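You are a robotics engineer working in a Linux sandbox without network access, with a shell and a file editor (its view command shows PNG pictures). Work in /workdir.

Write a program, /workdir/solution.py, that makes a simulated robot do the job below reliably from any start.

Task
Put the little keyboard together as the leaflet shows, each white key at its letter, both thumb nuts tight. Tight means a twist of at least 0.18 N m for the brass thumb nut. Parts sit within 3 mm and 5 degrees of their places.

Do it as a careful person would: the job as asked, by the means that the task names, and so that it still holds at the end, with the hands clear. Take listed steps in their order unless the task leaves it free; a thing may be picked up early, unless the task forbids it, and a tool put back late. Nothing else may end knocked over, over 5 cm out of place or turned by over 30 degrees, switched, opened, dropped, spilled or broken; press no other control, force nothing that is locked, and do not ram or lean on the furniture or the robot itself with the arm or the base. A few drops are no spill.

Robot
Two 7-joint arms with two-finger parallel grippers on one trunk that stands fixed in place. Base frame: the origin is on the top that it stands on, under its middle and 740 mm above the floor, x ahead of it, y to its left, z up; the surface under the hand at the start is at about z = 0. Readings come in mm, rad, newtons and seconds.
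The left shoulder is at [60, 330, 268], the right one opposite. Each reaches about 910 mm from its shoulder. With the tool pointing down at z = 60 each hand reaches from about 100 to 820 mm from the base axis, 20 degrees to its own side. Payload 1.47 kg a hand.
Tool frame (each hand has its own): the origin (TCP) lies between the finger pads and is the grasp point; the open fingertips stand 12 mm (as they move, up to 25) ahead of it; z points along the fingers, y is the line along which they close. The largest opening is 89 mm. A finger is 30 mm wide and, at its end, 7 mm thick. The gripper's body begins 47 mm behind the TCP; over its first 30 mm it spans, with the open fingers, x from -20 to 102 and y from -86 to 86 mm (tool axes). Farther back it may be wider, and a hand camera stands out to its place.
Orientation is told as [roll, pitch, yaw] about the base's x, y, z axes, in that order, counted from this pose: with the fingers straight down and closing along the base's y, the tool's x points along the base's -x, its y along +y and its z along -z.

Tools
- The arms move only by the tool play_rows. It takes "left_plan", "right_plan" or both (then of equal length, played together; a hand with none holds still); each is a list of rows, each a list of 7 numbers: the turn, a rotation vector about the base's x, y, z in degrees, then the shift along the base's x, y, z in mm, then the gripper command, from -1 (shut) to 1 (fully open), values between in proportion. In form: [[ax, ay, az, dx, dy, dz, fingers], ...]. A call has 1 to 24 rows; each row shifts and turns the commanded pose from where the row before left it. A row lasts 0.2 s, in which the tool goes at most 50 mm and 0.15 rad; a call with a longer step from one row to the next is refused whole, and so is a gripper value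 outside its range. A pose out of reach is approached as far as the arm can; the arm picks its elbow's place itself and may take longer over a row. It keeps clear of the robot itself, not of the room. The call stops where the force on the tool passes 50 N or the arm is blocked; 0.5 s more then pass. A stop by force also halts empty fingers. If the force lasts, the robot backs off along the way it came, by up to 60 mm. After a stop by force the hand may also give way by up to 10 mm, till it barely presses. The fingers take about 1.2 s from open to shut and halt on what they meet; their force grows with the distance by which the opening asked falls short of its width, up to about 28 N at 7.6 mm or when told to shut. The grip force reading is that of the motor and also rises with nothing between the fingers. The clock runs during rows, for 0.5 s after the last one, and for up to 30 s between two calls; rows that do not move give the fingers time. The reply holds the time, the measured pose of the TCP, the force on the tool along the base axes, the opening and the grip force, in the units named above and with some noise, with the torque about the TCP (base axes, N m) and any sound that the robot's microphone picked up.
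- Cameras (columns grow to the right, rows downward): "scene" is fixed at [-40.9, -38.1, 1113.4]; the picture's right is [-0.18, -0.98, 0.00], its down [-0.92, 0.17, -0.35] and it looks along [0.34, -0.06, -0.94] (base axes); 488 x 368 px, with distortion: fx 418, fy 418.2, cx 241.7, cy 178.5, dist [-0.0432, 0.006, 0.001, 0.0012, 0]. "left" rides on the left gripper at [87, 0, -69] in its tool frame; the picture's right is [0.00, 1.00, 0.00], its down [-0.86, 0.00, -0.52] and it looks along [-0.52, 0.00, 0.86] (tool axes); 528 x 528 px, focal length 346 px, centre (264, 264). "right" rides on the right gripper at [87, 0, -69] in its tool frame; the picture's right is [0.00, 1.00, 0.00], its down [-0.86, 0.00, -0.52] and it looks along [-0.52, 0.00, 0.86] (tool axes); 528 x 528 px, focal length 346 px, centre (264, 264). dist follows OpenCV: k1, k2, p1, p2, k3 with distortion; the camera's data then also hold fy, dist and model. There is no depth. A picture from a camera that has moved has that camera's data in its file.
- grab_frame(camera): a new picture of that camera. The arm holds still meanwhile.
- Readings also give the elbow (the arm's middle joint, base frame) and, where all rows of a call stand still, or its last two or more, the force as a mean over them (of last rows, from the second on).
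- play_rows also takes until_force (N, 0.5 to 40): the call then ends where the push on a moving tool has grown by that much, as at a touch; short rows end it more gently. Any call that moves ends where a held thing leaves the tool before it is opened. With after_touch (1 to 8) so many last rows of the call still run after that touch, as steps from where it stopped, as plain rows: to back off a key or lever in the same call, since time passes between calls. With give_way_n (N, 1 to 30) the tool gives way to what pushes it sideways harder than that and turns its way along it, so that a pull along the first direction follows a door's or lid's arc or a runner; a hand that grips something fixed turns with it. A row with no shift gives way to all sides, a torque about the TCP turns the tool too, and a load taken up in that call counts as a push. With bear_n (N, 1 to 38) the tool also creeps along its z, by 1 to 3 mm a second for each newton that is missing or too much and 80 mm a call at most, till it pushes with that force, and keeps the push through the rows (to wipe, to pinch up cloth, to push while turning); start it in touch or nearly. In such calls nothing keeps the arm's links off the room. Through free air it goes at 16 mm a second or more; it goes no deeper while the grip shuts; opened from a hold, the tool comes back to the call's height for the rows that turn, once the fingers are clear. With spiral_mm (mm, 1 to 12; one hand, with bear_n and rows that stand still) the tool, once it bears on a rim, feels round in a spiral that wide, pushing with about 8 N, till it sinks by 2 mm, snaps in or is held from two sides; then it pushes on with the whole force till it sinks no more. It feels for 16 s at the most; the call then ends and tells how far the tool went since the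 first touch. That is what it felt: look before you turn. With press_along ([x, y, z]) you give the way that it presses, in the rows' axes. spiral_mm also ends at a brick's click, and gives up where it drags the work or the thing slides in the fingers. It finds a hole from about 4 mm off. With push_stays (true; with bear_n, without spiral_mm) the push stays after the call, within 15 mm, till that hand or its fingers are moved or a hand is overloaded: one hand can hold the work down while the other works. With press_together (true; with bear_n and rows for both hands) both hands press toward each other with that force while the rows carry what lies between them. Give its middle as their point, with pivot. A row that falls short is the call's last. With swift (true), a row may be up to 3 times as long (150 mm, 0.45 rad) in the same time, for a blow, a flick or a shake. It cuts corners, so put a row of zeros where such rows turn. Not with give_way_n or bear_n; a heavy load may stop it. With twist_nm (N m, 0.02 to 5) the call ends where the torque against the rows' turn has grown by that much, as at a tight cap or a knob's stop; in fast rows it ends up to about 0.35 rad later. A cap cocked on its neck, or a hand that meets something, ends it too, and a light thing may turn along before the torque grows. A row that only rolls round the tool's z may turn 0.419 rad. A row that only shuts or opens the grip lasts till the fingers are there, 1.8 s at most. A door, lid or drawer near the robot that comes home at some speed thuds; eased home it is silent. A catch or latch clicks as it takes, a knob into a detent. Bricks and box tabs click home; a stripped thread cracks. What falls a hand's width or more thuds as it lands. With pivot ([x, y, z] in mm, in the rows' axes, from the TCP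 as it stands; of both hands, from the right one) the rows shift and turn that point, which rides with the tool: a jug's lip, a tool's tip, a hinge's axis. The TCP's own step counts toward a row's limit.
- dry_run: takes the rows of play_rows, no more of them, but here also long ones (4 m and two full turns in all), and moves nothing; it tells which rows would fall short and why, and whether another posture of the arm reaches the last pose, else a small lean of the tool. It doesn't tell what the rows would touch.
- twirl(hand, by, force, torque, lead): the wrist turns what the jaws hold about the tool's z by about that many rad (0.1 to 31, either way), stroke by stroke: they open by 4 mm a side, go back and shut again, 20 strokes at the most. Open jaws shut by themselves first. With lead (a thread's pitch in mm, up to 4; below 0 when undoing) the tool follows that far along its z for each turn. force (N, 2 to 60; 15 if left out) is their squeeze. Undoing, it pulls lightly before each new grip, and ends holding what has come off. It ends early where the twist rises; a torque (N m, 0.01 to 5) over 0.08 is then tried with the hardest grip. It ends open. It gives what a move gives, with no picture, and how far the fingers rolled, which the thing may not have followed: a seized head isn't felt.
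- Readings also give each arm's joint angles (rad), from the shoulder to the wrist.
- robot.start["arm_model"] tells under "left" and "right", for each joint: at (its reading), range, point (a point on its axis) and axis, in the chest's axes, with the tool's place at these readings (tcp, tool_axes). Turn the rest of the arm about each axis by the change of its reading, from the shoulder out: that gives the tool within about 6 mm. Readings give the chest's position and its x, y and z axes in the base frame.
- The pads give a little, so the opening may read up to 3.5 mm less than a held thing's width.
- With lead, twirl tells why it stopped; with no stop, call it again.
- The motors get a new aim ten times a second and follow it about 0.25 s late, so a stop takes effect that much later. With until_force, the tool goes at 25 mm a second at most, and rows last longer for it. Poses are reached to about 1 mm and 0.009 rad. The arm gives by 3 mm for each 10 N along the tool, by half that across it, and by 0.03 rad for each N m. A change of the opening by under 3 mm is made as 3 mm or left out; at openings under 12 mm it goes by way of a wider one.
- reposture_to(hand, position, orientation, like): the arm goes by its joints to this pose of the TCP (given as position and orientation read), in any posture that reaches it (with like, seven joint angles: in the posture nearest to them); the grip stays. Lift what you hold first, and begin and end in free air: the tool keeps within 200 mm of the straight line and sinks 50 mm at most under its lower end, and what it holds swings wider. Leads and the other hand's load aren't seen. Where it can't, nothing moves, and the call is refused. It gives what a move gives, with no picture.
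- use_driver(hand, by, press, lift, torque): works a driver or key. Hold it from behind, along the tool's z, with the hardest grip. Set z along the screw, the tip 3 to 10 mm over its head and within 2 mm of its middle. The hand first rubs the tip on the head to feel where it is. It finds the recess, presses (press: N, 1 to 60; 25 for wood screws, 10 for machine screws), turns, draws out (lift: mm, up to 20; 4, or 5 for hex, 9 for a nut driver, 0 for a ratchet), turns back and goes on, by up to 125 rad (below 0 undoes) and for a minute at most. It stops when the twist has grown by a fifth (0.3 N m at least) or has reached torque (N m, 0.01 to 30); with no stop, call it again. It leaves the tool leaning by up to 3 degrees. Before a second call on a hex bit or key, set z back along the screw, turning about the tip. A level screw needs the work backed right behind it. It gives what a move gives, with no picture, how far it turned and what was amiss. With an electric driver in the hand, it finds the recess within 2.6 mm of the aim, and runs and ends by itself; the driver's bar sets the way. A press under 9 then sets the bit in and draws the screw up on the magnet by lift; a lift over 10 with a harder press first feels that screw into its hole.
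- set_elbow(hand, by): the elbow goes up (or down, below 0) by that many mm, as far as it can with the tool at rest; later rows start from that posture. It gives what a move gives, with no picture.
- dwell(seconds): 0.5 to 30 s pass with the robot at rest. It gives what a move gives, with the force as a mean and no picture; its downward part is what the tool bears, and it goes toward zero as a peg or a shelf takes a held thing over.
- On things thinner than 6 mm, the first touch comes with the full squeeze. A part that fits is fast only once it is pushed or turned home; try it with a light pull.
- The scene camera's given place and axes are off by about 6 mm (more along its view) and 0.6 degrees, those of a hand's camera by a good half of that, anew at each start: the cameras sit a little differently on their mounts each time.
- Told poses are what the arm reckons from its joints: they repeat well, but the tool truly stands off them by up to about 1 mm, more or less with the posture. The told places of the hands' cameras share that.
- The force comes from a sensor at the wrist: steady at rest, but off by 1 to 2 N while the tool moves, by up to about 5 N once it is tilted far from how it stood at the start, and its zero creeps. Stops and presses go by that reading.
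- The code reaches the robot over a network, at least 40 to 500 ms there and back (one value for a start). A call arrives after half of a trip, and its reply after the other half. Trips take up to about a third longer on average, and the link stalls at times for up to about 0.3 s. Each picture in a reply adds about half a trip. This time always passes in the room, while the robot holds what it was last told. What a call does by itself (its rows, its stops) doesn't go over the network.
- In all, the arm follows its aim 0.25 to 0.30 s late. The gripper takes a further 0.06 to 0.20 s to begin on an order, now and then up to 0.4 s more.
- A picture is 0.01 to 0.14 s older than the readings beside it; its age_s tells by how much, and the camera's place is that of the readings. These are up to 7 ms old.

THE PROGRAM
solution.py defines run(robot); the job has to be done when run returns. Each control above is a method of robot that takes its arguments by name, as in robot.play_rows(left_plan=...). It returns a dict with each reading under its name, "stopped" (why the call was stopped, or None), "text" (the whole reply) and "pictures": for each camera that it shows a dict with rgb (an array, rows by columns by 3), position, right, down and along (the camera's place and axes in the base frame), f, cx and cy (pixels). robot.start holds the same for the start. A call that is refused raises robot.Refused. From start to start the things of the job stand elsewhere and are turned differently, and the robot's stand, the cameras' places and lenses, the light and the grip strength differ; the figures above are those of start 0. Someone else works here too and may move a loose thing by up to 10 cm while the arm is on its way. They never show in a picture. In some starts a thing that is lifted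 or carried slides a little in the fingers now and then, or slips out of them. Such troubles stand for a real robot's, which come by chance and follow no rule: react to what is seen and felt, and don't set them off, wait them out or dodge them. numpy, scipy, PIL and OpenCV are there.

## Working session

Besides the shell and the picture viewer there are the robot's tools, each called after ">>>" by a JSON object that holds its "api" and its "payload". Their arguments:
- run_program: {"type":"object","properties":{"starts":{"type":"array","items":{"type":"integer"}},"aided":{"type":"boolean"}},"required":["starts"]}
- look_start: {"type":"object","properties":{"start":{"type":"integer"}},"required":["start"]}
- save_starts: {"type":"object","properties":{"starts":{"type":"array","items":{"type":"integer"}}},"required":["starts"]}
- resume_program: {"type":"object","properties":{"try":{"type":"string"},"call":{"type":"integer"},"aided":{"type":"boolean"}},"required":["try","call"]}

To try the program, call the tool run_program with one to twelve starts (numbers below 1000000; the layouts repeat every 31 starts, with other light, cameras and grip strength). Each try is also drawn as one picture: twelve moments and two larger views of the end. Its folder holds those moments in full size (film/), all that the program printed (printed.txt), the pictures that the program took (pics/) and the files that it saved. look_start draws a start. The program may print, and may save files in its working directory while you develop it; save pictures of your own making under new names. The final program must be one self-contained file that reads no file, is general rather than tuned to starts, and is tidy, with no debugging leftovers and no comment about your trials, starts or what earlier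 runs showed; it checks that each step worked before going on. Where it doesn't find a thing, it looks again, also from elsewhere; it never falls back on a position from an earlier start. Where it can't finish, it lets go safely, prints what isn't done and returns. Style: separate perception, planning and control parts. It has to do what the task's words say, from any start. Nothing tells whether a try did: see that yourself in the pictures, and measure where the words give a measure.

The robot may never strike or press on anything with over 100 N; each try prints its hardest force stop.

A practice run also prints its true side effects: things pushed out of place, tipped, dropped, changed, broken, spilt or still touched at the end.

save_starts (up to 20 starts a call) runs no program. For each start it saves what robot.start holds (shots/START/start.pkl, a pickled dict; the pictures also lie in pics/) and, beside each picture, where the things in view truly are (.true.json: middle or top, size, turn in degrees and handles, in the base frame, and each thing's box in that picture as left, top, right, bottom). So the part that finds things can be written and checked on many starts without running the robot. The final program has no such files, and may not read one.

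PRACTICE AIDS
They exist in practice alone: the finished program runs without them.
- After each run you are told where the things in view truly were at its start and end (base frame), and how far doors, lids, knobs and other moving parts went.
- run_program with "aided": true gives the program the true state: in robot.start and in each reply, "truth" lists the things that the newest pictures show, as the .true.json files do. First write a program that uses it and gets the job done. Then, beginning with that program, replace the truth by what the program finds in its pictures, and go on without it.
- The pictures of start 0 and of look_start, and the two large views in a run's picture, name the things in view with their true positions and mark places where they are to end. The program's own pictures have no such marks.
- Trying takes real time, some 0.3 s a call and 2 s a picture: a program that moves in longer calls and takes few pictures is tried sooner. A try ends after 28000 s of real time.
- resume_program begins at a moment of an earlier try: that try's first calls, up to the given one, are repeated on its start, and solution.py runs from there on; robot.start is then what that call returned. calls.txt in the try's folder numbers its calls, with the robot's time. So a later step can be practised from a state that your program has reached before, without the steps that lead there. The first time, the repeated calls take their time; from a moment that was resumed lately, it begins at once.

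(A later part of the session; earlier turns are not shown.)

```bash
cd /workdir; ls; ls dev src; wc -l src/*.py; cat dev/build.sh; cat dev/loop.py
```

```text
dev
pics
runs
shots
solution.py
src
start0
v
dev:
build.sh
build_drop.sh
cal0.pkl
cal2.pkl
ch.pkl
drop.py
e1.py
e2.py
e3.py
e4.py
e5.py
e6.py
ed.py
final_016.py
fing.py
fit0.py
fitch.py
fitparts.py
geo.py
hand.pkl
hook.py
kin0.py
let.pkl
lib0.py
loop.py
m1.py
off.py
show.py
sift_cal.py
src_016
stat.py
t1.py
t10.py
t11.py
t12.py
t13.py
t14.py
t15.py
t16.py
t17.py
t18.py
t19.py
t2.py
t20.py
t21.py
t21b.py
t22.py
t23.py
t24.py
t25.py
t26.py
t27.py
t3.py
t4.py
t5.py
t6.py
t7.py
t8.py
t9.py
t_all.py
t_cal.py
t_cal2.py
t_find.py
t_hand.py
t_hand2.py
t_hand3.py
t_let.py
t_mc.py
t_np.py
t_ph.py
t_plan.py
t_rel.py
tab.py
tab2.py

src:
10_geometry.py
20_kit.py
30_perception.py
40_kinematics.py
50_planning.py
60_control.py
70_job.py
   216 src/10_geometry.py
   331 src/20_kit.py
   744 src/30_perception.py
    75 src/40_kinematics.py
   238 src/50_planning.py
   163 src/60_control.py
   383 src/70_job.py
  2150 total
#!/bin/bash
# build.sh final | build.sh dev 'skip-expression'
cd /workdir
if [ "$1" = final ]; then cat src/*.py | grep -v '#DEV$' > solution.py
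else (cat src/*.py dev/hook.py; echo "SKIP = lambda part: ${2:-False}") > solution.py; fi
python3 -c "import ast;ast.parse(open('solution.py').read())" && wc -l solution.py

# ---- development only: many deliberate drops over the assembly, and biased tries at the cover's seat ----
class _Dropped(Exception): pass
_line_up, _mount, _init, _seating, _fits = Job.line_up, Job.mount, Job.__init__, Planner.seating, Cover.fits
LEFT = {"hinge cover": 1, "thumb nut 1": 7, "modulation wheel": 1}
BIAS, BIASED = [np.eye(4)], [4]
def _seeded(self, robot):
    _init(self, robot)
    self.rng = np.random.default_rng(int(abs(sum(robot.start["left_position"]) * 10 + sum(robot.start["right_position"]) * 1000)))
def _dropping(self, arm, probe):
    hold, rng = arm.hold, self.rng
    if LEFT.get(hold.part.name):
        LEFT[hold.part.name] -= 1
        seat = self.planner.seating(arm.kinematics, hold)[0]
        tool = lifted(self.bench.chassis @ seat @ inverse(hold.pose), hold)
        a = rng.uniform(0, 6.3); step = rng.uniform(0, 22) * np.array([np.cos(a), np.sin(a), 0])
        for _ in range(50):
            spot = apply(self.bench.chassis, (rng.uniform(-160, 160), rng.uniform(-60, 80), 0)) - step
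            t = pose((spot - apply(tool @ hold.pose, hold.part.shape.middle)) * (1, 1, 0)) @ tool
            if self.planner.reaches(arm.kinematics, t): break
        self.travel(arm, t)
        arm.hold = None
        note("DROP", hold.part.name, np.linalg.norm(step), arm.tool @ hold.pose, hold.part)
        arm.asked_opening = hold.width + 20
        arm.play([np.r_[step, 0, 0, 0]] * 3); arm.set_opening(0); arm.hold = hold
        raise _Dropped()
    if hold.part.name == "thumb nut 1":
        self.set_down(arm); raise _Dropped("end")
    if isinstance(hold.part, Cover) and BIASED[0]:
        BIAS[0] = shift(rng.uniform(-2.5, 2.5), rng.uniform(-1.8, 1.8)) @ turn(Z * rng.uniform(-.004, .004))
        note("BIAS", "", 0, None, None, difference(BIAS[0], np.eye(4)))
    try:
        return _line_up(self, arm, 0 if BIASED[0] else probe)
    finally:
        BIAS[0] = np.eye(4)
def _biased(self, arm, hold):
    s = _seating(self, arm, hold)
    return s and (s[0] @ BIAS[0], s[1])
def _again(self, where, distance=2.5, angle=0.07):
    ok = _fits(self, where, distance, angle)
    if angle == 0.08 and BIASED[0]:
        BIASED[0] -= 1; note("BIASED", "", ok); RES.append("b%d" % ok)
        return False
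    return ok
RES = []
def _looping(self, part):
    while True:
        try:
            return _mount(self, part)
        except _Dropped as e:
            if e.args:
                print("ALL RECOVERED " + " ".join(RES)); return
            RES.append(part.name[0])
        except Setback:
            print("GAVE UP " + " ".join(RES)); raise
def _once(self):
    self.survey()
    for part in self.bench.parts[:17]: self.mount(part)
Job.line_up, Job.mount, Job.__init__, Planner.seating, Cover.fits, Job.assemble = _dropping, _looping, _seeded, _biased, _again, _once
```

```bash
cd /workdir; cat src/50_planning.py src/60_control.py
```

```text
CLEAR_HEIGHT = 100.0  # hand and load stay above this on their way
APPROACH = 32.0
DRAG_LENGTH = 18.0
ARMS_APART = 270.0
WIDEST_SWING = 3.1  # of a joint, in one move
MEETING_PLACE = np.array([400.0, 0.0, 190.0])


def lean(tool):
    return angle_between(tool[:3, 2], -Z)


def backed_off(tool, distance):
    return tool @ shift(z=-distance)


def hand_at(tool, narrow, wide):
    return [(hand_shape(int(narrow), round(wide)), tool)]


class Hold:
    """A part in a hand: the grip, and the part's pose in the tool frame."""

    def __init__(self, part, grip, symmetry):
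        self.part, self.grip, self.width = part, grip, grip.width
        self.pose = inverse(symmetry @ grip.tool)
        self.release = self.width + 5.5

    def take(self, local):
        """Notes where the part stood in the tool frame as the pads closed on it and centred it."""
        off = difference(local @ inverse(self.pose), np.eye(4))
        self.pose = nudged(np.eye(4), off * (1, 0, 1, 0, 1, 0)) @ self.pose


def lowest_point(tool, hold):
    low = apply(tool, hand_shape(10, 89).corners)[:, 2].min()
    return min(low, apply(tool @ hold.pose, hold.part.shape.corners)[:, 2].min()) if hold else low


def lifted(tool, hold=None):
    """The pose raised until hand and load are clear of all that lies on the bench."""
    return shift(z=max(0, CLEAR_HEIGHT - lowest_point(tool, hold))) @ tool


def overview_pose(x, y, height=420.0):
    """The tool's pose that has the camera look straight down from a place."""
    return shift(x, y, height) @ turn(-Y * CAMERA_SLANT) @ FINGERS_DOWN @ pose(-CAMERA_PLACE)


class Planner:
    """Chooses hands, grips, places and ways. An arm is given by its Kinematics."""

    def __init__(self, bench, arms):
        self.bench, self.arms = bench, arms
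        self.uses = collections.Counter()  # how often an arm has tried a grip
        self.misses = collections.Counter()  # how often in a row a part was not got; grips then ask for more room

    def other(self, arm):
        return next(a for a in self.arms if a is not arm)

    def room(self, placed, but=None):
        return gap(placed, self.bench.obstacles(but))

    def parking(self, arm):
        board_y = 0 if self.bench.board is None else self.bench.board[1, 3]
        return arm.from_polar([arm.side * np.clip(0.6 + arm.side * board_y / 400, 0, 1.1), 260, 280, 0, 0, 0])

    def reaches(self, arm, *tools):
        """Whether an arm gets to these poses and stays away from the other one, which is parked."""
        other = self.other(arm)
        taken = np.linspace(other.shoulder[:2], self.parking(other)[:2, 3], 5)
        apart = min(np.linalg.norm(taken - tool[:2, 3], axis=1).min() for tool in tools)
        return apart > ARMS_APART and arm.reaches(*tools)

    def way(self, arm, joints, target, hold, depth=2):
        """The poses by which an arm that moves by its joints gets to a target with no dip, brush or wide swing."""
        end = arm.solve(target)
        if end is None or depth == 0 or self.bench.board is None:
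            return [target]
        tools = [arm.forward(joints + share * (end - joints))[0] for share in np.linspace(0, 1, 9)]
        moved = [thing for tool in tools[1:-1]
                 for thing in hand_at(tool, 10, 89) + ([(hold.part.shape, tool @ hold.pose)] if hold else [])]
        brushes = gap(moved, self.bench.obstacles()[-2:]) < 15
        dips = min(lowest_point(tool, hold) for tool in tools) < CLEAR_HEIGHT - 12
        if not (brushes or dips or np.abs(end - joints).max() > WIDEST_SWING):
            return [target]
        middle = arm.polar(tools[len(tools) // 2])
        radius, height = (arm.polar(tools[0]) + arm.polar(target))[1:3] / 2
        middle[1:3] = (np.clip(radius, 330, 450), height + 60) if brushes else (radius, height + 10)
        via = lifted(arm.from_polar(middle), hold)
        if arm.solve(via) is None:
            return [target]
        return self.way(arm, joints, via, hold, depth - 1) + self.way(arm, arm.solve(via), target, hold, depth - 1)

    def viewpoints(self, arm, point, height=165.0):
        """Two poses from which an arm's camera sees a point from near by and from either side."""
        bearing, radius = arm.polar(pose(point))[:2]
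        poses = []
        for side in (-1, 1):
            for nearer in range(0, 200, 20):
                reach = np.clip(radius, 215, 650) - nearer
                tool = arm.from_polar([bearing + side * 60 / reach, reach, height, 0, 0, -side * 60 / reach])
                if self.reaches(arm, tool) and self.room(hand_at(tool, 89, 89)) > 20:
                    poses.append(tool)
                    break
        return poses

    def seating(self, arm, hold):
        """The seat for a held part in the chassis' frame, and how far above it the fingers must let go."""
        if not hold.grip.seats:
            return None
        seats = [hold.part.seat @ symmetry for symmetry in hold.part.symmetries]
        options = [(seat, self.bench.chassis @ seat @ inverse(hold.pose)) for seat in seats]
        options = [(seat, tool) for seat, tool in options if lean(tool) < 0.22]
        for seat, tool in sorted(options, key=lambda o: lean(o[1]) + 0.02 * abs(arm.polar(o[1])[5])):
            if self.reaches(arm, tool, lifted(tool, hold)):
                for drop in range(13):
                    if self.room(hand_at(shift(z=drop) @ tool, hold.width, hold.release), hold.part) > 0.7:
                        return seat, drop
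        return None

    def grasp_opening(self, part, tool, width):
        """The widest opening with which the fingers fit around a part, and the room that they then have."""
        rooms = [(self.room(hand_at(tool, width, width + extra), part), width + extra) for extra in (18, 13, 8, 5)]
        room, opening = max(rooms, key=lambda r: min(r[0], (r[1] - width) / 2, 4))
        return opening, room

    def pick(self, part, where, busy=None, direct=False):
        """The best arm, hold and opening to take a part that lies at a pose, or None."""
        options = []
        for symmetry, grip in itertools.product(part.symmetries, part.grips):
            tool = where @ symmetry @ grip.tool
            if lean(tool) < 1.0 and (grip.seats or not direct):
                for arm in self.arms:
                    _, radius, _, _, _, spin = arm.polar(tool)
                    cost = (grip.cost + lean(tool) + 0.05 * (arm is not busy) + 0.03 * abs(spin)
                            + max(0, radius - 600) / 300 + (0 if grip.seats else 2 if grip.along[2] < 0 else 4)
                            + 0.3 * max(0, self.uses[arm, grip] - 1))
                    options.append((cost, arm, Hold(part, grip, symmetry), tool))
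        best, least = None, np.inf
        for cost, arm, hold, tool in sorted(options, key=lambda o: o[0]):
            if cost >= least:
                break
            before = backed_off(tool, APPROACH)
            if not self.reaches(arm, tool, before, lifted(before), lifted(tool, hold)):
                continue
            opening, room = self.grasp_opening(part, tool, hold.width)
            if room < -1 or gap(hand_at(tool, opening, opening), [(part.shape, where)]) < 1:
                continue
            cost += 0.1 * 4 ** min(self.misses[part], 3) * max(0, 3 - room) ** 2.5 + 0.02 * (hold.width + 18 - opening)
            if hold.grip.seats:
                seating = self.seating(arm, hold)
                cost += 0.05 * seating[1] if seating else np.inf if direct else 2
            elif hold.grip.along[2] >= 0 and cost < least and not self.handover(arm, hold):
                cost += 3
            if cost < least:
                best, least = (arm, hold, opening), cost
        return best

    def dragging(self, part):
        """How shut fingertips drag a hemmed-in part into the open: the arm, its pose on the part, and the shift."""
        def blocked(places):
            return np.any([shape.distance(apply(inverse(where), places)) < 0
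                           for shape, where in self.bench.obstacles(part)], 0).mean()

        points, axes = apply(part.pose, part.shape.points), self.bench.chassis[:3, :3]
        top = np.r_[points.mean(0)[:2], points[:, 2].max()]
        around = points + 15 * unit((points - top) * (1, 1, 0)) + 2 * Z
        step = min(circle(0, DRAG_LENGTH) @ axes.T, key=lambda s: blocked(around + s) + 5 * blocked(points + 2 * Z + s))
        options = []
        for arm, way, ahead in itertools.product(self.arms, turns(Z, 8), (0, 0.3)):
            tool = pose(top + ahead * step + Z * fingertip(0), axes) @ way @ FINGERS_DOWN
            if self.reaches(arm, tool, pose(step) @ tool, lifted(tool)):
                room = self.room(hand_at(tool, 0, 0) + hand_at(pose(step) @ tool, 0, 0), part)
                if room > 1 and blocked(around):
                    options.append((min(room, 5) - ahead - 0.1 * abs(arm.polar(tool)[5]), arm, tool, step))
        return max(options, key=lambda o: o[0])[1:] if options else None

    def resting_place(self, arm, hold):
        """The tool's pose that sets a held part on a free spot of the board, handy for seating it."""
        part, bench, down = hold.part, self.bench, hold.grip.along
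        rest = turn(unit(np.cross(down, -Z) + 1e-6 * Y) * angle_between(down, -Z)) @ pose(-part.shape.middle)
        rest = shift(z=-apply(rest, part.shape.corners)[:, 2].min()) @ rest
        plan = Plan(bench.board[:2, 3] - (240, 520), bench.board[:2, 3] + (240, 520), 4)
        free = bench.board_margin(plan.points) > -8
        for shape, where in bench.obstacles(part):
            points = apply(inverse(where), plan.points[free] + Z * (BOARD_TOP + 7))
            free[free] = shape.distance(points) > 5
        space = cv2.distanceTransform(free.astype(np.uint8), cv2.DIST_L2, 3) * plan.cell
        takers = [a for a in self.arms
                  if any(self.seating(a, Hold(part, grip, np.eye(4))) for grip in part.grips)] or self.arms
        options = []
        for spot in plan.points[::5, ::5][space[::5, ::5] > 20]:
            strain = {a: max(0, abs(np.hypot(*(spot - a.shoulder)[:2]) - 450) - 130) / 100 for a in self.arms}
            for way in turns(Z, 8):
                where = pose(spot + Z * BOARD_TOP, bench.chassis[:3, :3]) @ way @ rest
                room = plan.read(space, apply(where, part.core)).min()
                if room > 16:
                    options.append((strain[arm] + min(strain[a] for a in takers) + 0.1 * abs(heading(way[:3, 0]))
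                                    - min(room, 40) / 40 + np.linalg.norm(spot - bench.chassis[:3, 3]) / 2000, where))
        makeshifts = []
        for _, where in sorted(options, key=lambda o: o[0])[:400]:
            tools = [where @ symmetry @ inverse(hold.pose) for symmetry in part.symmetries]
            tool = min(tools, key=lambda t: lean(t) + 0.02 * abs(arm.polar(t)[5]))
            if (self.reaches(arm, tool, lifted(tool, hold))
                    and self.room(hand_at(tool, hold.width, hold.width + 13), part) > 1):
                if self.pick(part, where, direct=down[2] < 0):
                    return tool
                makeshifts.append(tool)
                if len(makeshifts) > 40:
                    break
        return makeshifts[0] if makeshifts else None

    def handover(self, giver, hold):
        """How the other hand takes a part from nearer its top: the giving tool's pose and the new hold, or None."""
        part, taker, options = hold.part, self.other(giver), []
        for symmetry, grip in itertools.product(part.symmetries, part.grips):
            relative = hold.pose @ symmetry @ grip.tool
            apart = angle_between(Z, relative[:3, 2])
            if apart > 1.3 and grip.firm and grip.along[2] < hold.grip.along[2]:
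                options.append((grip.cost + abs(apart - 1.6) + 0.2 * abs(relative[0, 2] * relative[1, 2]),
                                relative, Hold(part, grip, symmetry)))
        giving = hand_at(np.eye(4), hold.width, hold.width + 13)
        for _, relative, taken in sorted(options, key=lambda o: o[0]):
            if gap(giving, hand_at(relative, taken.width, taken.width + 18)) < 4:
                continue
            across = unit(Z - relative[:3, 2]) * taker.side
            up = 0.1 * (X + relative[:3, 0]) - Z - relative[:3, 2]
            up = unit(up - across * (up @ across))
            for yaw in (0, 0.4, -0.4, 0.8, -0.8):
                tool = (pose(MEETING_PLACE) @ turn(Z * yaw) @ pose(axes=[np.cross(across, up), across, up])
                        @ shift(z=-fingertip(hold.width)))
                if (giver.reaches(tool, backed_off(tool, 50))
                        and taker.reaches(tool @ relative, backed_off(tool @ relative, 50))):
                    return tool, taken
        return None


# =============================================================================
# Control
# =============================================================================

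MAX_ROWS = 24
ROW_TURN = 0.14
TOUCH_FORCE, FIRM_FORCE = 5.0, 10.0


class Setback(Exception):
    """A step did not work; the job looks again and starts it anew."""


class Link:
    """The connection to the robot; it keeps the newest readings."""

    def __init__(self, robot):
        self.robot = robot
        self.readings = robot.start

    def call(self, control, **arguments):
        try:
            self.readings = getattr(self.robot, control)(**arguments)
        except self.robot.Refused as refusal:
            raise Setback(f"{control} was refused: {refusal}") from refusal
        return self.readings


class Arm:
    """Moves one arm and keeps track of the pose that it was last told to take, and of what it holds."""

    def __init__(self, link, name):
        self.link, self.name = link, name
        self.kinematics = Kinematics(link.robot.start, name)
        self.camera = Camera()
        self.hold = None
        self.asked_opening = self.opening
        self.aim, self.aim_weight = self.tool, 1

    def reading(self, what):
        return np.array(self.link.readings[f"{self.name}_{what}"], float)

    @property
    def tool(self):
        axes = Rotation.from_euler("xyz", self.reading("orientation")).as_matrix() @ np.diag([-1, 1, -1.0])
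        return pose(self.reading("position"), axes)

    @property
    def opening(self):
        return float(self.reading("opening"))

    @property
    def joints(self):
        return self.reading("joint angles")

    @property
    def load(self):
        """What it holds, as a list of (shape, pose) pairs."""
        return [(self.hold.part.shape, self.tool @ self.hold.pose)] if self.hold else []

    def look(self):
        picture = self.link.robot.grab_frame(camera=self.name)["pictures"][self.name]
        return View(picture, self.camera, self.tool, self.opening)

    def play(self, steps, **options):
        """Plays steps of shift and turn; gives the reason if they were stopped."""
        fingers = float(np.clip(2 * self.asked_opening / FULL_OPENING - 1, -1, 1))
        for first in range(0, len(steps), MAX_ROWS):
            batch = steps[first:first + MAX_ROWS]
            rows = [[*np.degrees(s[3:]).tolist(), *s[:3].tolist(), fingers] for s in batch]
            stopped = self.link.call("play_rows", **{f"{self.name}_plan": rows}, **options)["stopped"]
            if stopped:
                self.aim, self.aim_weight = self.tool, 0
                return stopped
            for step in batch:
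                self.aim = nudged(self.aim, step)
        self.settle_aim()
        return None

    def settle_aim(self):
        """Averages the readings in free air, which scatter about the commanded pose."""
        if np.linalg.norm(self.reading("contact_force")) > 4 + 4 * lean(self.aim):
            return
        error = difference(self.tool, self.aim)
        if np.abs(error[:3]).max() > 2 or np.abs(error[3:]).max() > 0.02:
            self.aim_weight = 0
        self.aim_weight = min(self.aim_weight + 1, 8)
        self.aim = nudged(self.aim, error / self.aim_weight)

    def steps_to(self, target, stride):
        step = difference(target, self.aim)
        count = int(max(np.linalg.norm(step[:3]) / stride, np.linalg.norm(step[3:]) / ROW_TURN)) + 1
        return [step / count] * count

    def check(self, stopped=None):
        if self.hold and self.opening < self.hold.width - 4.5:
            raise Setback("it left the fingers")
        if stopped:
            raise Setback(f"the arm stopped: {stopped}")

    def move(self, target, stride=25.0):
        """Goes straight to a pose near by."""
        self.check(self.play(self.steps_to(target, stride)))

    def feel(self, target, stride=4.0, force=TOUCH_FORCE):
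        """Goes straight towards a pose until it touches something; gives the distance that is left."""
        self.play(self.steps_to(target, stride), until_force=force)
        self.check()
        return float(np.linalg.norm(difference(target, self.tool)[:3]))

    def feel_for_hole(self):
        """Rubs what it holds round in a spiral until it sinks."""
        sank = self.play([np.zeros(6)] * 2, bear_n=6, spiral_mm=5)
        note("spiral", "", self.opening, self.tool)  #DEV
        self.aim, self.aim_weight = self.tool, 0
        if not sank:
            self.feel(shift(z=0.3) @ self.aim)  # a guarded step takes off the push that is left
        self.check()

    def reposture(self, target):
        """Goes to a pose by the joints, into the elbow-up posture."""
        joints = self.kinematics.solve(target)
        if joints is None:
            raise Setback("the place is out of reach")
        orientation = Rotation.from_matrix(target[:3, :3] @ np.diag([-1, 1, -1.0])).as_euler("xyz")
        reply = self.link.call("reposture_to", hand=self.name, position=target[:3, 3].tolist(),
                               orientation=orientation.tolist(), like=joints.tolist())
        self.aim, self.aim_weight = self.tool, 1
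        self.check(reply["stopped"])

    def set_opening(self, opening):
        self.asked_opening = min(opening, FULL_OPENING)
        if abs(self.opening - self.asked_opening) > 2:
            self.play([np.zeros(6)] * 2)

    def grasp(self, hold, where):
        """Shuts the fingers on a part at a pose; tells whether what they met is as wide as the part."""
        wide = self.asked_opening
        self.set_opening(0)
        note("grasp", hold.part.name, self.opening, self.tool)  #DEV
        if -3.5 < self.opening - hold.width < 2.5:
            self.hold = hold
            hold.take(inverse(self.tool) @ where)
        else:
            self.set_opening(wide)
        return self.hold is not None

    def release(self, opening):
        self.hold = None
        self.set_opening(opening)

    def screw(self, torque, lead):
        """Turns what is between the fingers on; tells whether the twist rose to the torque."""
        self.hold, stopped = None, None
        for _ in range(5):
            stopped = self.link.call("twirl", hand=self.name, by=31, force=15, torque=torque, lead=lead)["stopped"]
            note("twirl", stopped, self.opening, self.tool)  #DEV
            if stopped:
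                break
        self.aim, self.aim_weight, self.asked_opening = self.tool, 1, self.opening
        return "torque" in (stopped or "")
```

```bash
cd /workdir; cat src/70_job.py
```

```text
# =============================================================================
# The job
# =============================================================================

ATTEMPTS = 12
SWEEPS = ((370, 80), (440, 10), (300, 80))  # where rows of views from high up begin
PROBES = (0, 0, 0.9, -0.9, 1.7, -1.7)  # tries at a seat, along the tool's x, where the camera judges worst
NUT_TORQUE, NUT_LEAD = 0.25, 1.0


class Job:
    def __init__(self, robot):
        link = Link(robot)
        self.arms = {arm.kinematics: arm for arm in (Arm(link, "left"), Arm(link, "right"))}
        self.bench = Bench()
        self.planner = Planner(self.bench, list(self.arms))
        self.busy = None

    # ----- Getting about -----

    def rise(self, arm):
        if lowest_point(arm.aim, arm.hold) < CLEAR_HEIGHT - 5:
            arm.move(lifted(arm.aim, arm.hold))

    def travel(self, arm, target):
        self.rise(arm)
        for via in self.planner.way(arm.kinematics, arm.joints, target, arm.hold):
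            arm.reposture(via)

    def park(self, arm):
        self.travel(arm, self.planner.parking(arm.kinematics))

    def use(self, kinematics):
        """The arm to work with; the other one gets out of its way."""
        if self.busy not in (None, kinematics):
            self.park(self.arms[self.busy])
        self.busy = kinematics
        return self.arms[kinematics]

    def nearest(self, point):
        return min(self.arms, key=lambda k: np.hypot(*(point - k.shoulder)[:2]))

    def look_from(self, arm, tool):
        self.travel(arm, tool)
        if not arm.hold:
            arm.set_opening(FULL_OPENING)
        return arm.look()

    # ----- Finding things -----

    def overview(self, x, y):
        """A view straight down from high up, from as near to a place as the board reaches."""
        if self.bench.board is not None:
            y = np.clip(y, *(self.bench.board[1, 3] + np.array([-0.5, 0.5]) * BOARD_SIZE[1]))
        arm = self.use(self.nearest(np.array([x, y, 0])))
        return self.look_from(arm, overview_pose(x, y))

    def sweep(self, x, first):
        """A row of views from high up: first ahead of the robot, then on to the board's ends."""
        views = [self.overview(x, side * y) for side in (1, -1) for y in (first, first + 160)]
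        if self.bench.board is None:
            self.bench.board = find_board(views)
        return views + [self.overview(x, side * y) for side in (-1, 1)
                        for y in np.arange(first + 320, side * self.bench.board[1, 3] + 560, 160)]

    def learn_camera(self, arm, views):
        """Looks at the chassis from several sides to learn an arm's camera; tells whether the views agree."""
        bearing, radius = arm.kinematics.polar(self.bench.chassis)[:2]
        views = [view for view in views if view.camera is arm.camera]
        for height, spin in ((200, 0), (135, -1.8), (135, 0), (135, 1.8)):
            tool = arm.kinematics.from_polar([bearing, min(radius, 620), height, 0, 0, spin])
            views.append(self.look_from(arm, tool))
        chassis, error = calibrate(arm.camera, views, self.bench.chassis)
        note("calibrate", arm.name, error, chassis, None, difference(arm.camera.mount, np.eye(4)))  #DEV
        if error > 0.72:
            return False
        self.bench.chassis = chassis
        learn_colours(arm.camera, views, chassis)
        return True

    def survey(self):
        """Finds the board and the chassis, learns both cameras on the chassis, then finds the parts."""
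        bench = self.bench
        for arm in sorted(self.arms.values(), key=lambda a: -a.tool[1, 3] * a.kinematics.side):
            arm.reposture(arm.kinematics.from_polar([0.3 * arm.kinematics.side, 280, 330, 0, 0, 0]))
        for track in SWEEPS:
            views = self.sweep(*track)
            for arm in self.arms.values():
                find_fingers(arm.camera, [view for view in views if view.camera is arm.camera])
            bench.chassis, bench.board = find_chassis(views), find_board(views)
            if bench.chassis is not None and all(self.learn_camera(self.use(k), views) for k in reversed(self.arms)):
                break
        else:
            raise Setback("the chassis is nowhere to be seen")
        bench.board = find_board(views)
        bench.search_all(views)

    def look_over_chassis(self):
        """Two views that show all of the assembly."""
        for _ in range(3):
            chassis = self.bench.chassis
            arm = self.use(self.nearest(chassis[:3, 3]))
            views = [self.look_from(arm, overview_pose(*apply(chassis, (x, 0, 0))[:2], 300)) for x in (-70, 70)]
            if self.chassis_stayed(arm, views):
                return views
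        raise Setback("the chassis cannot be made out")

    def chassis_stayed(self, arm, views, obstacles=()):
        """Tells whether the views show the chassis where it was; if they do not, finds it again from high up."""
        if self.bench.track_chassis(views, obstacles):
            return True
        x, y = self.bench.chassis[:2, 3]
        for aside in (0, 70, -70):
            view = self.look_from(arm, overview_pose(x, y + aside * arm.kinematics.side))
            if self.bench.relocate_chassis(view, arm.load):
                return False
        raise Setback("the chassis is nowhere to be seen")

    def search_everywhere(self, part, track):
        """Looks for a part all over the bench and, unless it is clearly seen there, on the assembly."""
        part.last_seen = None
        views = self.look_over_chassis()
        if not self.bench.search(part, self.sweep(*track), self.bench.whole_plan()):
            self.bench.search_assembly(part, views)

    def find(self, part):
        """Finds a loose part from near by, looking ever more widely if need be; gives the views."""
        for round_ in range(5):
            if part.last_seen is not None:
                point = apply(part.last_seen, part.shape.middle)
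                plan = self.planner.pick(part, part.last_seen, self.busy)
                arm = self.use(plan[0] if plan else self.nearest(point))
                views = [self.look_from(arm, tool) for tool in self.planner.viewpoints(arm.kinematics, point)]
                if views and self.bench.locate(part, views):
                    if np.linalg.norm(apply(part.pose, part.shape.middle) - point) < 50:
                        return views
                    continue
                if round_ == 0 and self.bench.locate(part, [self.overview(370, point[1] + y) for y in (-70, 70)]):
                    continue
            self.search_everywhere(part, SWEEPS[1 + round_ % 2])
        raise Setback("it is nowhere to be seen")

    # ----- Handling parts -----

    def pick(self, part, views):
        plan = self.planner.pick(part, part.pose, self.busy)
        if plan is None:
            self.planner.misses[part] += 2
            self.bench.swap_twins(part)
            raise Setback("no hand can take it where it lies")
        kinematics, hold, opening = plan
        self.planner.uses[kinematics, hold.grip] += 1
        arm = self.use(kinematics)
        before = backed_off(part.pose @ inverse(hold.pose), APPROACH)
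        self.travel(arm, lifted(before))
        arm.set_opening(opening)
        arm.move(before)
        if not self.bench.still_there(part, views, arm.look()):
            raise Setback("it is no longer where it was")
        self.planner.misses[part] += 1
        if arm.feel(part.pose @ inverse(hold.pose)) > 3 or not arm.grasp(hold, part.pose):
            arm.move(before)
            raise Setback("the fingers did not get it")
        part.pose = None
        arm.move(shift(z=20) @ arm.aim, stride=8)
        self.rise(arm)
        self.planner.misses[part] = 0
        return arm

    def drag(self, part):
        """Sets the shut fingertips on a part that cannot be taken, and slides it away from what hems it in."""
        self.planner.misses[part] = 1
        plan = self.planner.dragging(part)
        if plan is not None:
            kinematics, tool, step = plan
            arm = self.use(kinematics)
            self.travel(arm, lifted(tool))
            arm.set_opening(0)
            arm.feel(shift(z=-6) @ tool)
            arm.move(shift(z=-1.5) @ arm.aim)
            arm.feel(pose(step) @ arm.aim, stride=3, force=FIRM_FORCE)
            part.pose, part.last_seen = None, pose(step) @ part.pose

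    def measure_hold(self, arm):
        """Looks how the part sits between the fingers; gives the view."""
        view = arm.look()
        found = find_in_hand(arm.hold.part, arm.hold.pose, view, self.bench.things()[:1])
        if found is None:
            raise Setback("it does not sit in the fingers as it should")
        arm.hold.pose = found
        return view

    def deliver(self, arm):
        """Seats what the arm holds, or brings it a step nearer to that."""
        if self.planner.seating(arm.kinematics, arm.hold):
            self.seat(arm)
            return
        self.measure_hold(arm)
        plan = arm.hold.grip.along[2] >= 0 and self.planner.handover(arm.kinematics, arm.hold)
        if plan:
            self.deliver(self.hand_over(arm, *plan))
        else:
            self.set_down(arm)

    def set_down(self, arm):
        hold = arm.hold
        target = self.planner.resting_place(arm.kinematics, hold)
        if target is None:
            target = self.bench.settled(hold.part, arm.tool @ hold.pose, 0) @ inverse(hold.pose)
        self.travel(arm, lifted(target, hold))
        arm.move(shift(z=25) @ target)
        arm.feel(shift(z=-2) @ target, stride=2.5)
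        hold.part.last_seen = hold.part.pose = arm.tool @ hold.pose
        arm.release(hold.width + 13)
        arm.move(backed_off(arm.aim, APPROACH))

    def hand_over(self, giver, offering, hold):
        """Holds a part out at a pose and has the other hand take a new hold of it; gives that arm."""
        taker = self.arms[self.planner.other(giver.kinematics)]
        self.travel(giver, offering)
        self.measure_hold(giver)
        taking = giver.tool @ giver.hold.pose @ inverse(hold.pose)
        taker.set_opening(hold.width + 18)
        try:
            self.travel(taker, backed_off(taking, 50))
            if taker.feel(taking) > 3 or not taker.grasp(hold, taking @ hold.pose):
                raise Setback("the other hand did not get it")
            giver.release(giver.hold.width + 13)
        finally:
            empty, full = (giver, taker) if taker.hold else (taker, giver)
            self.busy = full.kinematics
            empty.move(backed_off(empty.aim, 50))
            self.park(empty)
        return taker

    def line_up(self, arm, probe):
        """Brings the held part just over its seat; gives the tool's pose at the seat and the height to let go at."""
        hold, stage = arm.hold, 0
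        for _ in range(8):
            if stage and not self.chassis_stayed(arm, [self.measure_hold(arm)], arm.load):
                stage = 0
            seating = self.planner.seating(arm.kinematics, hold)
            if seating is None:
                raise Setback("it cannot be seated as it is held")
            target = self.bench.chassis @ seating[0] @ inverse(hold.pose) @ shift(probe)
            aside = np.linalg.norm(difference(target, arm.aim)[:2])
            if stage:
                arm.move(shift(z=hold.part.entry + (9, 3)[stage - 1]) @ target)
            elif aside > 10 or lowest_point(arm.aim, hold) > CLEAR_HEIGHT - 5:
                self.travel(arm, lifted(target, hold))
            if stage == 2:
                return target, seating[1]
            stage += 1
        raise Setback("the chassis cannot be made out")

    def seat(self, arm):
        hold, part = arm.hold, arm.hold.part
        for probe in PROBES:
            target, drop = self.line_up(arm, probe)
            bottom, leeway = shift(z=drop or -0.5) @ target, max(drop + Part.leeway, part.leeway)
            if (drop + arm.feel(bottom, stride=2) > leeway and part.on_studs
                    and drop + arm.feel(bottom, stride=2, force=FIRM_FORCE) > part.entry - 3):
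                arm.feel_for_hole()
                self.bench.track_chassis([arm.look()], arm.load)
            note("down", part.name, drop, arm.tool, None, difference(arm.tool, target))  #DEV
            self.measure_hold(arm)
            local = inverse(self.bench.chassis) @ arm.tool @ hold.pose
            if part.fits(local, leeway, 0.08):
                break
        else:
            raise Setback("it does not go into its seat")
        part.last_seen = self.bench.chassis @ part.seat
        arm.release(hold.release)
        if part.needs_turning:
            self.tighten(arm, part, local)
        self.confirm(arm, part)

    def tighten(self, arm, nut, local):
        """Centres the open hand on a nut that sits on its stud, and turns it tight."""
        height = np.clip(local[2, 3] - NUT_SEAT, 0, NUT_THREAD)
        target = (pose(apply(self.bench.chassis @ nut.seat, Z * height)) @ turn(Z * heading(arm.aim[:3, 0]))
                  @ nut.grips[0].tool)
        arm.set_opening(2 * NUT_RADIUS + 10)
        if np.linalg.norm(difference(target, arm.aim)[:3]) > 20:
            self.travel(arm, lifted(target))
        if arm.feel(target) > 3 or not arm.screw(NUT_TORQUE, NUT_LEAD):
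            raise Setback("it did not get tight")
        nut.needs_turning = False

    def confirm(self, arm, part):
        """Takes the hand off a part and looks whether it sits."""
        arm.move(shift(z=15) @ arm.aim, stride=8)
        self.rise(arm)
        arm.set_opening(FULL_OPENING)
        view = arm.look()
        if self.chassis_stayed(arm, [view], [(part.shape, part.last_seen)]):
            self.bench.set_seated(part, self.bench.sits(part, [view]))
        part.last_seen = self.bench.chassis @ part.seat

    def recover(self):
        """Gets both hands empty and clear after a setback."""
        for arm in self.arms.values():
            if arm.hold:
                arm.play([np.zeros(6)] * 3)
                hold = arm.hold
                if arm.opening < hold.width - 4.5:
                    hold.part.last_seen = self.bench.settled(hold.part, arm.tool @ hold.pose)
                    arm.hold = None
                else:
                    self.set_down(arm)
            self.rise(arm)

    def advance(self, part):
        """Looks where a part is, and does what is to be done with it next."""
        views = self.find(part)
        local = inverse(self.bench.chassis) @ part.pose
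        if part.needs_turning and part.fits(local, part.leeway, 0.15):
            self.tighten(self.arms[self.busy], part, local)
            self.confirm(self.arms[self.busy], part)
        elif part.fits(local):
            self.bench.set_seated(part, local)
        elif isinstance(part, Nut) and not part.needs_turning:
            part.needs_turning = True
        elif self.planner.misses[part] > 3:
            self.drag(part)
        else:
            self.deliver(self.pick(part, views))

    def mount(self, part):
        """Puts one part in its place, starting anew after each setback."""
        if skip(part): return  #DEV
        for attempt in range(ATTEMPTS):
            if part.seated is None:
                try:
                    self.recover()
                    if attempt % 5 == 4:
                        self.search_everywhere(part, SWEEPS[0])
                    self.advance(part)
                except Setback as setback:
                    print(f"{part.name}: {setback}")
        if part.seated is None:
            raise Setback(f"the {part.name} could not be put in its place")

    def inspect(self):
        """Looks over all that has been seated; what does not sit counts as loose again."""
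        bench, views = self.bench, self.look_over_chassis()
        for part in bench.parts:
            if part.seated is not None and bench.sits(part, views) is None:
                part.last_seen = bench.chassis @ part.seated
                bench.set_seated(part, None)

    def assemble(self):
        self.survey()
        parts = self.bench.parts
        for stage in ([part for part in parts if not isinstance(part, (Cover, Nut))], parts):
            for part in stage:
                self.mount(part)
            self.inspect()

    def leave(self):
        """Sets down what is still held and takes both hands out of the way."""
        for _ in range(3):
            try:
                self.recover()
                for arm in self.arms.values():
                    self.park(arm)
                return
            except Setback as setback:
                print(f"Clearing the hands: {setback}")


def run(robot):
    job = Job(robot)
    try:
        job.assemble()
    except Setback as setback:
        print(f"Stopped: {setback}")
    finally:
        job.leave()
    missing = [part.name for part in job.bench.parts if part.seated is None]
    print("Not in place: " + ", ".join(missing) if missing else "The keyboard is put together.")
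```

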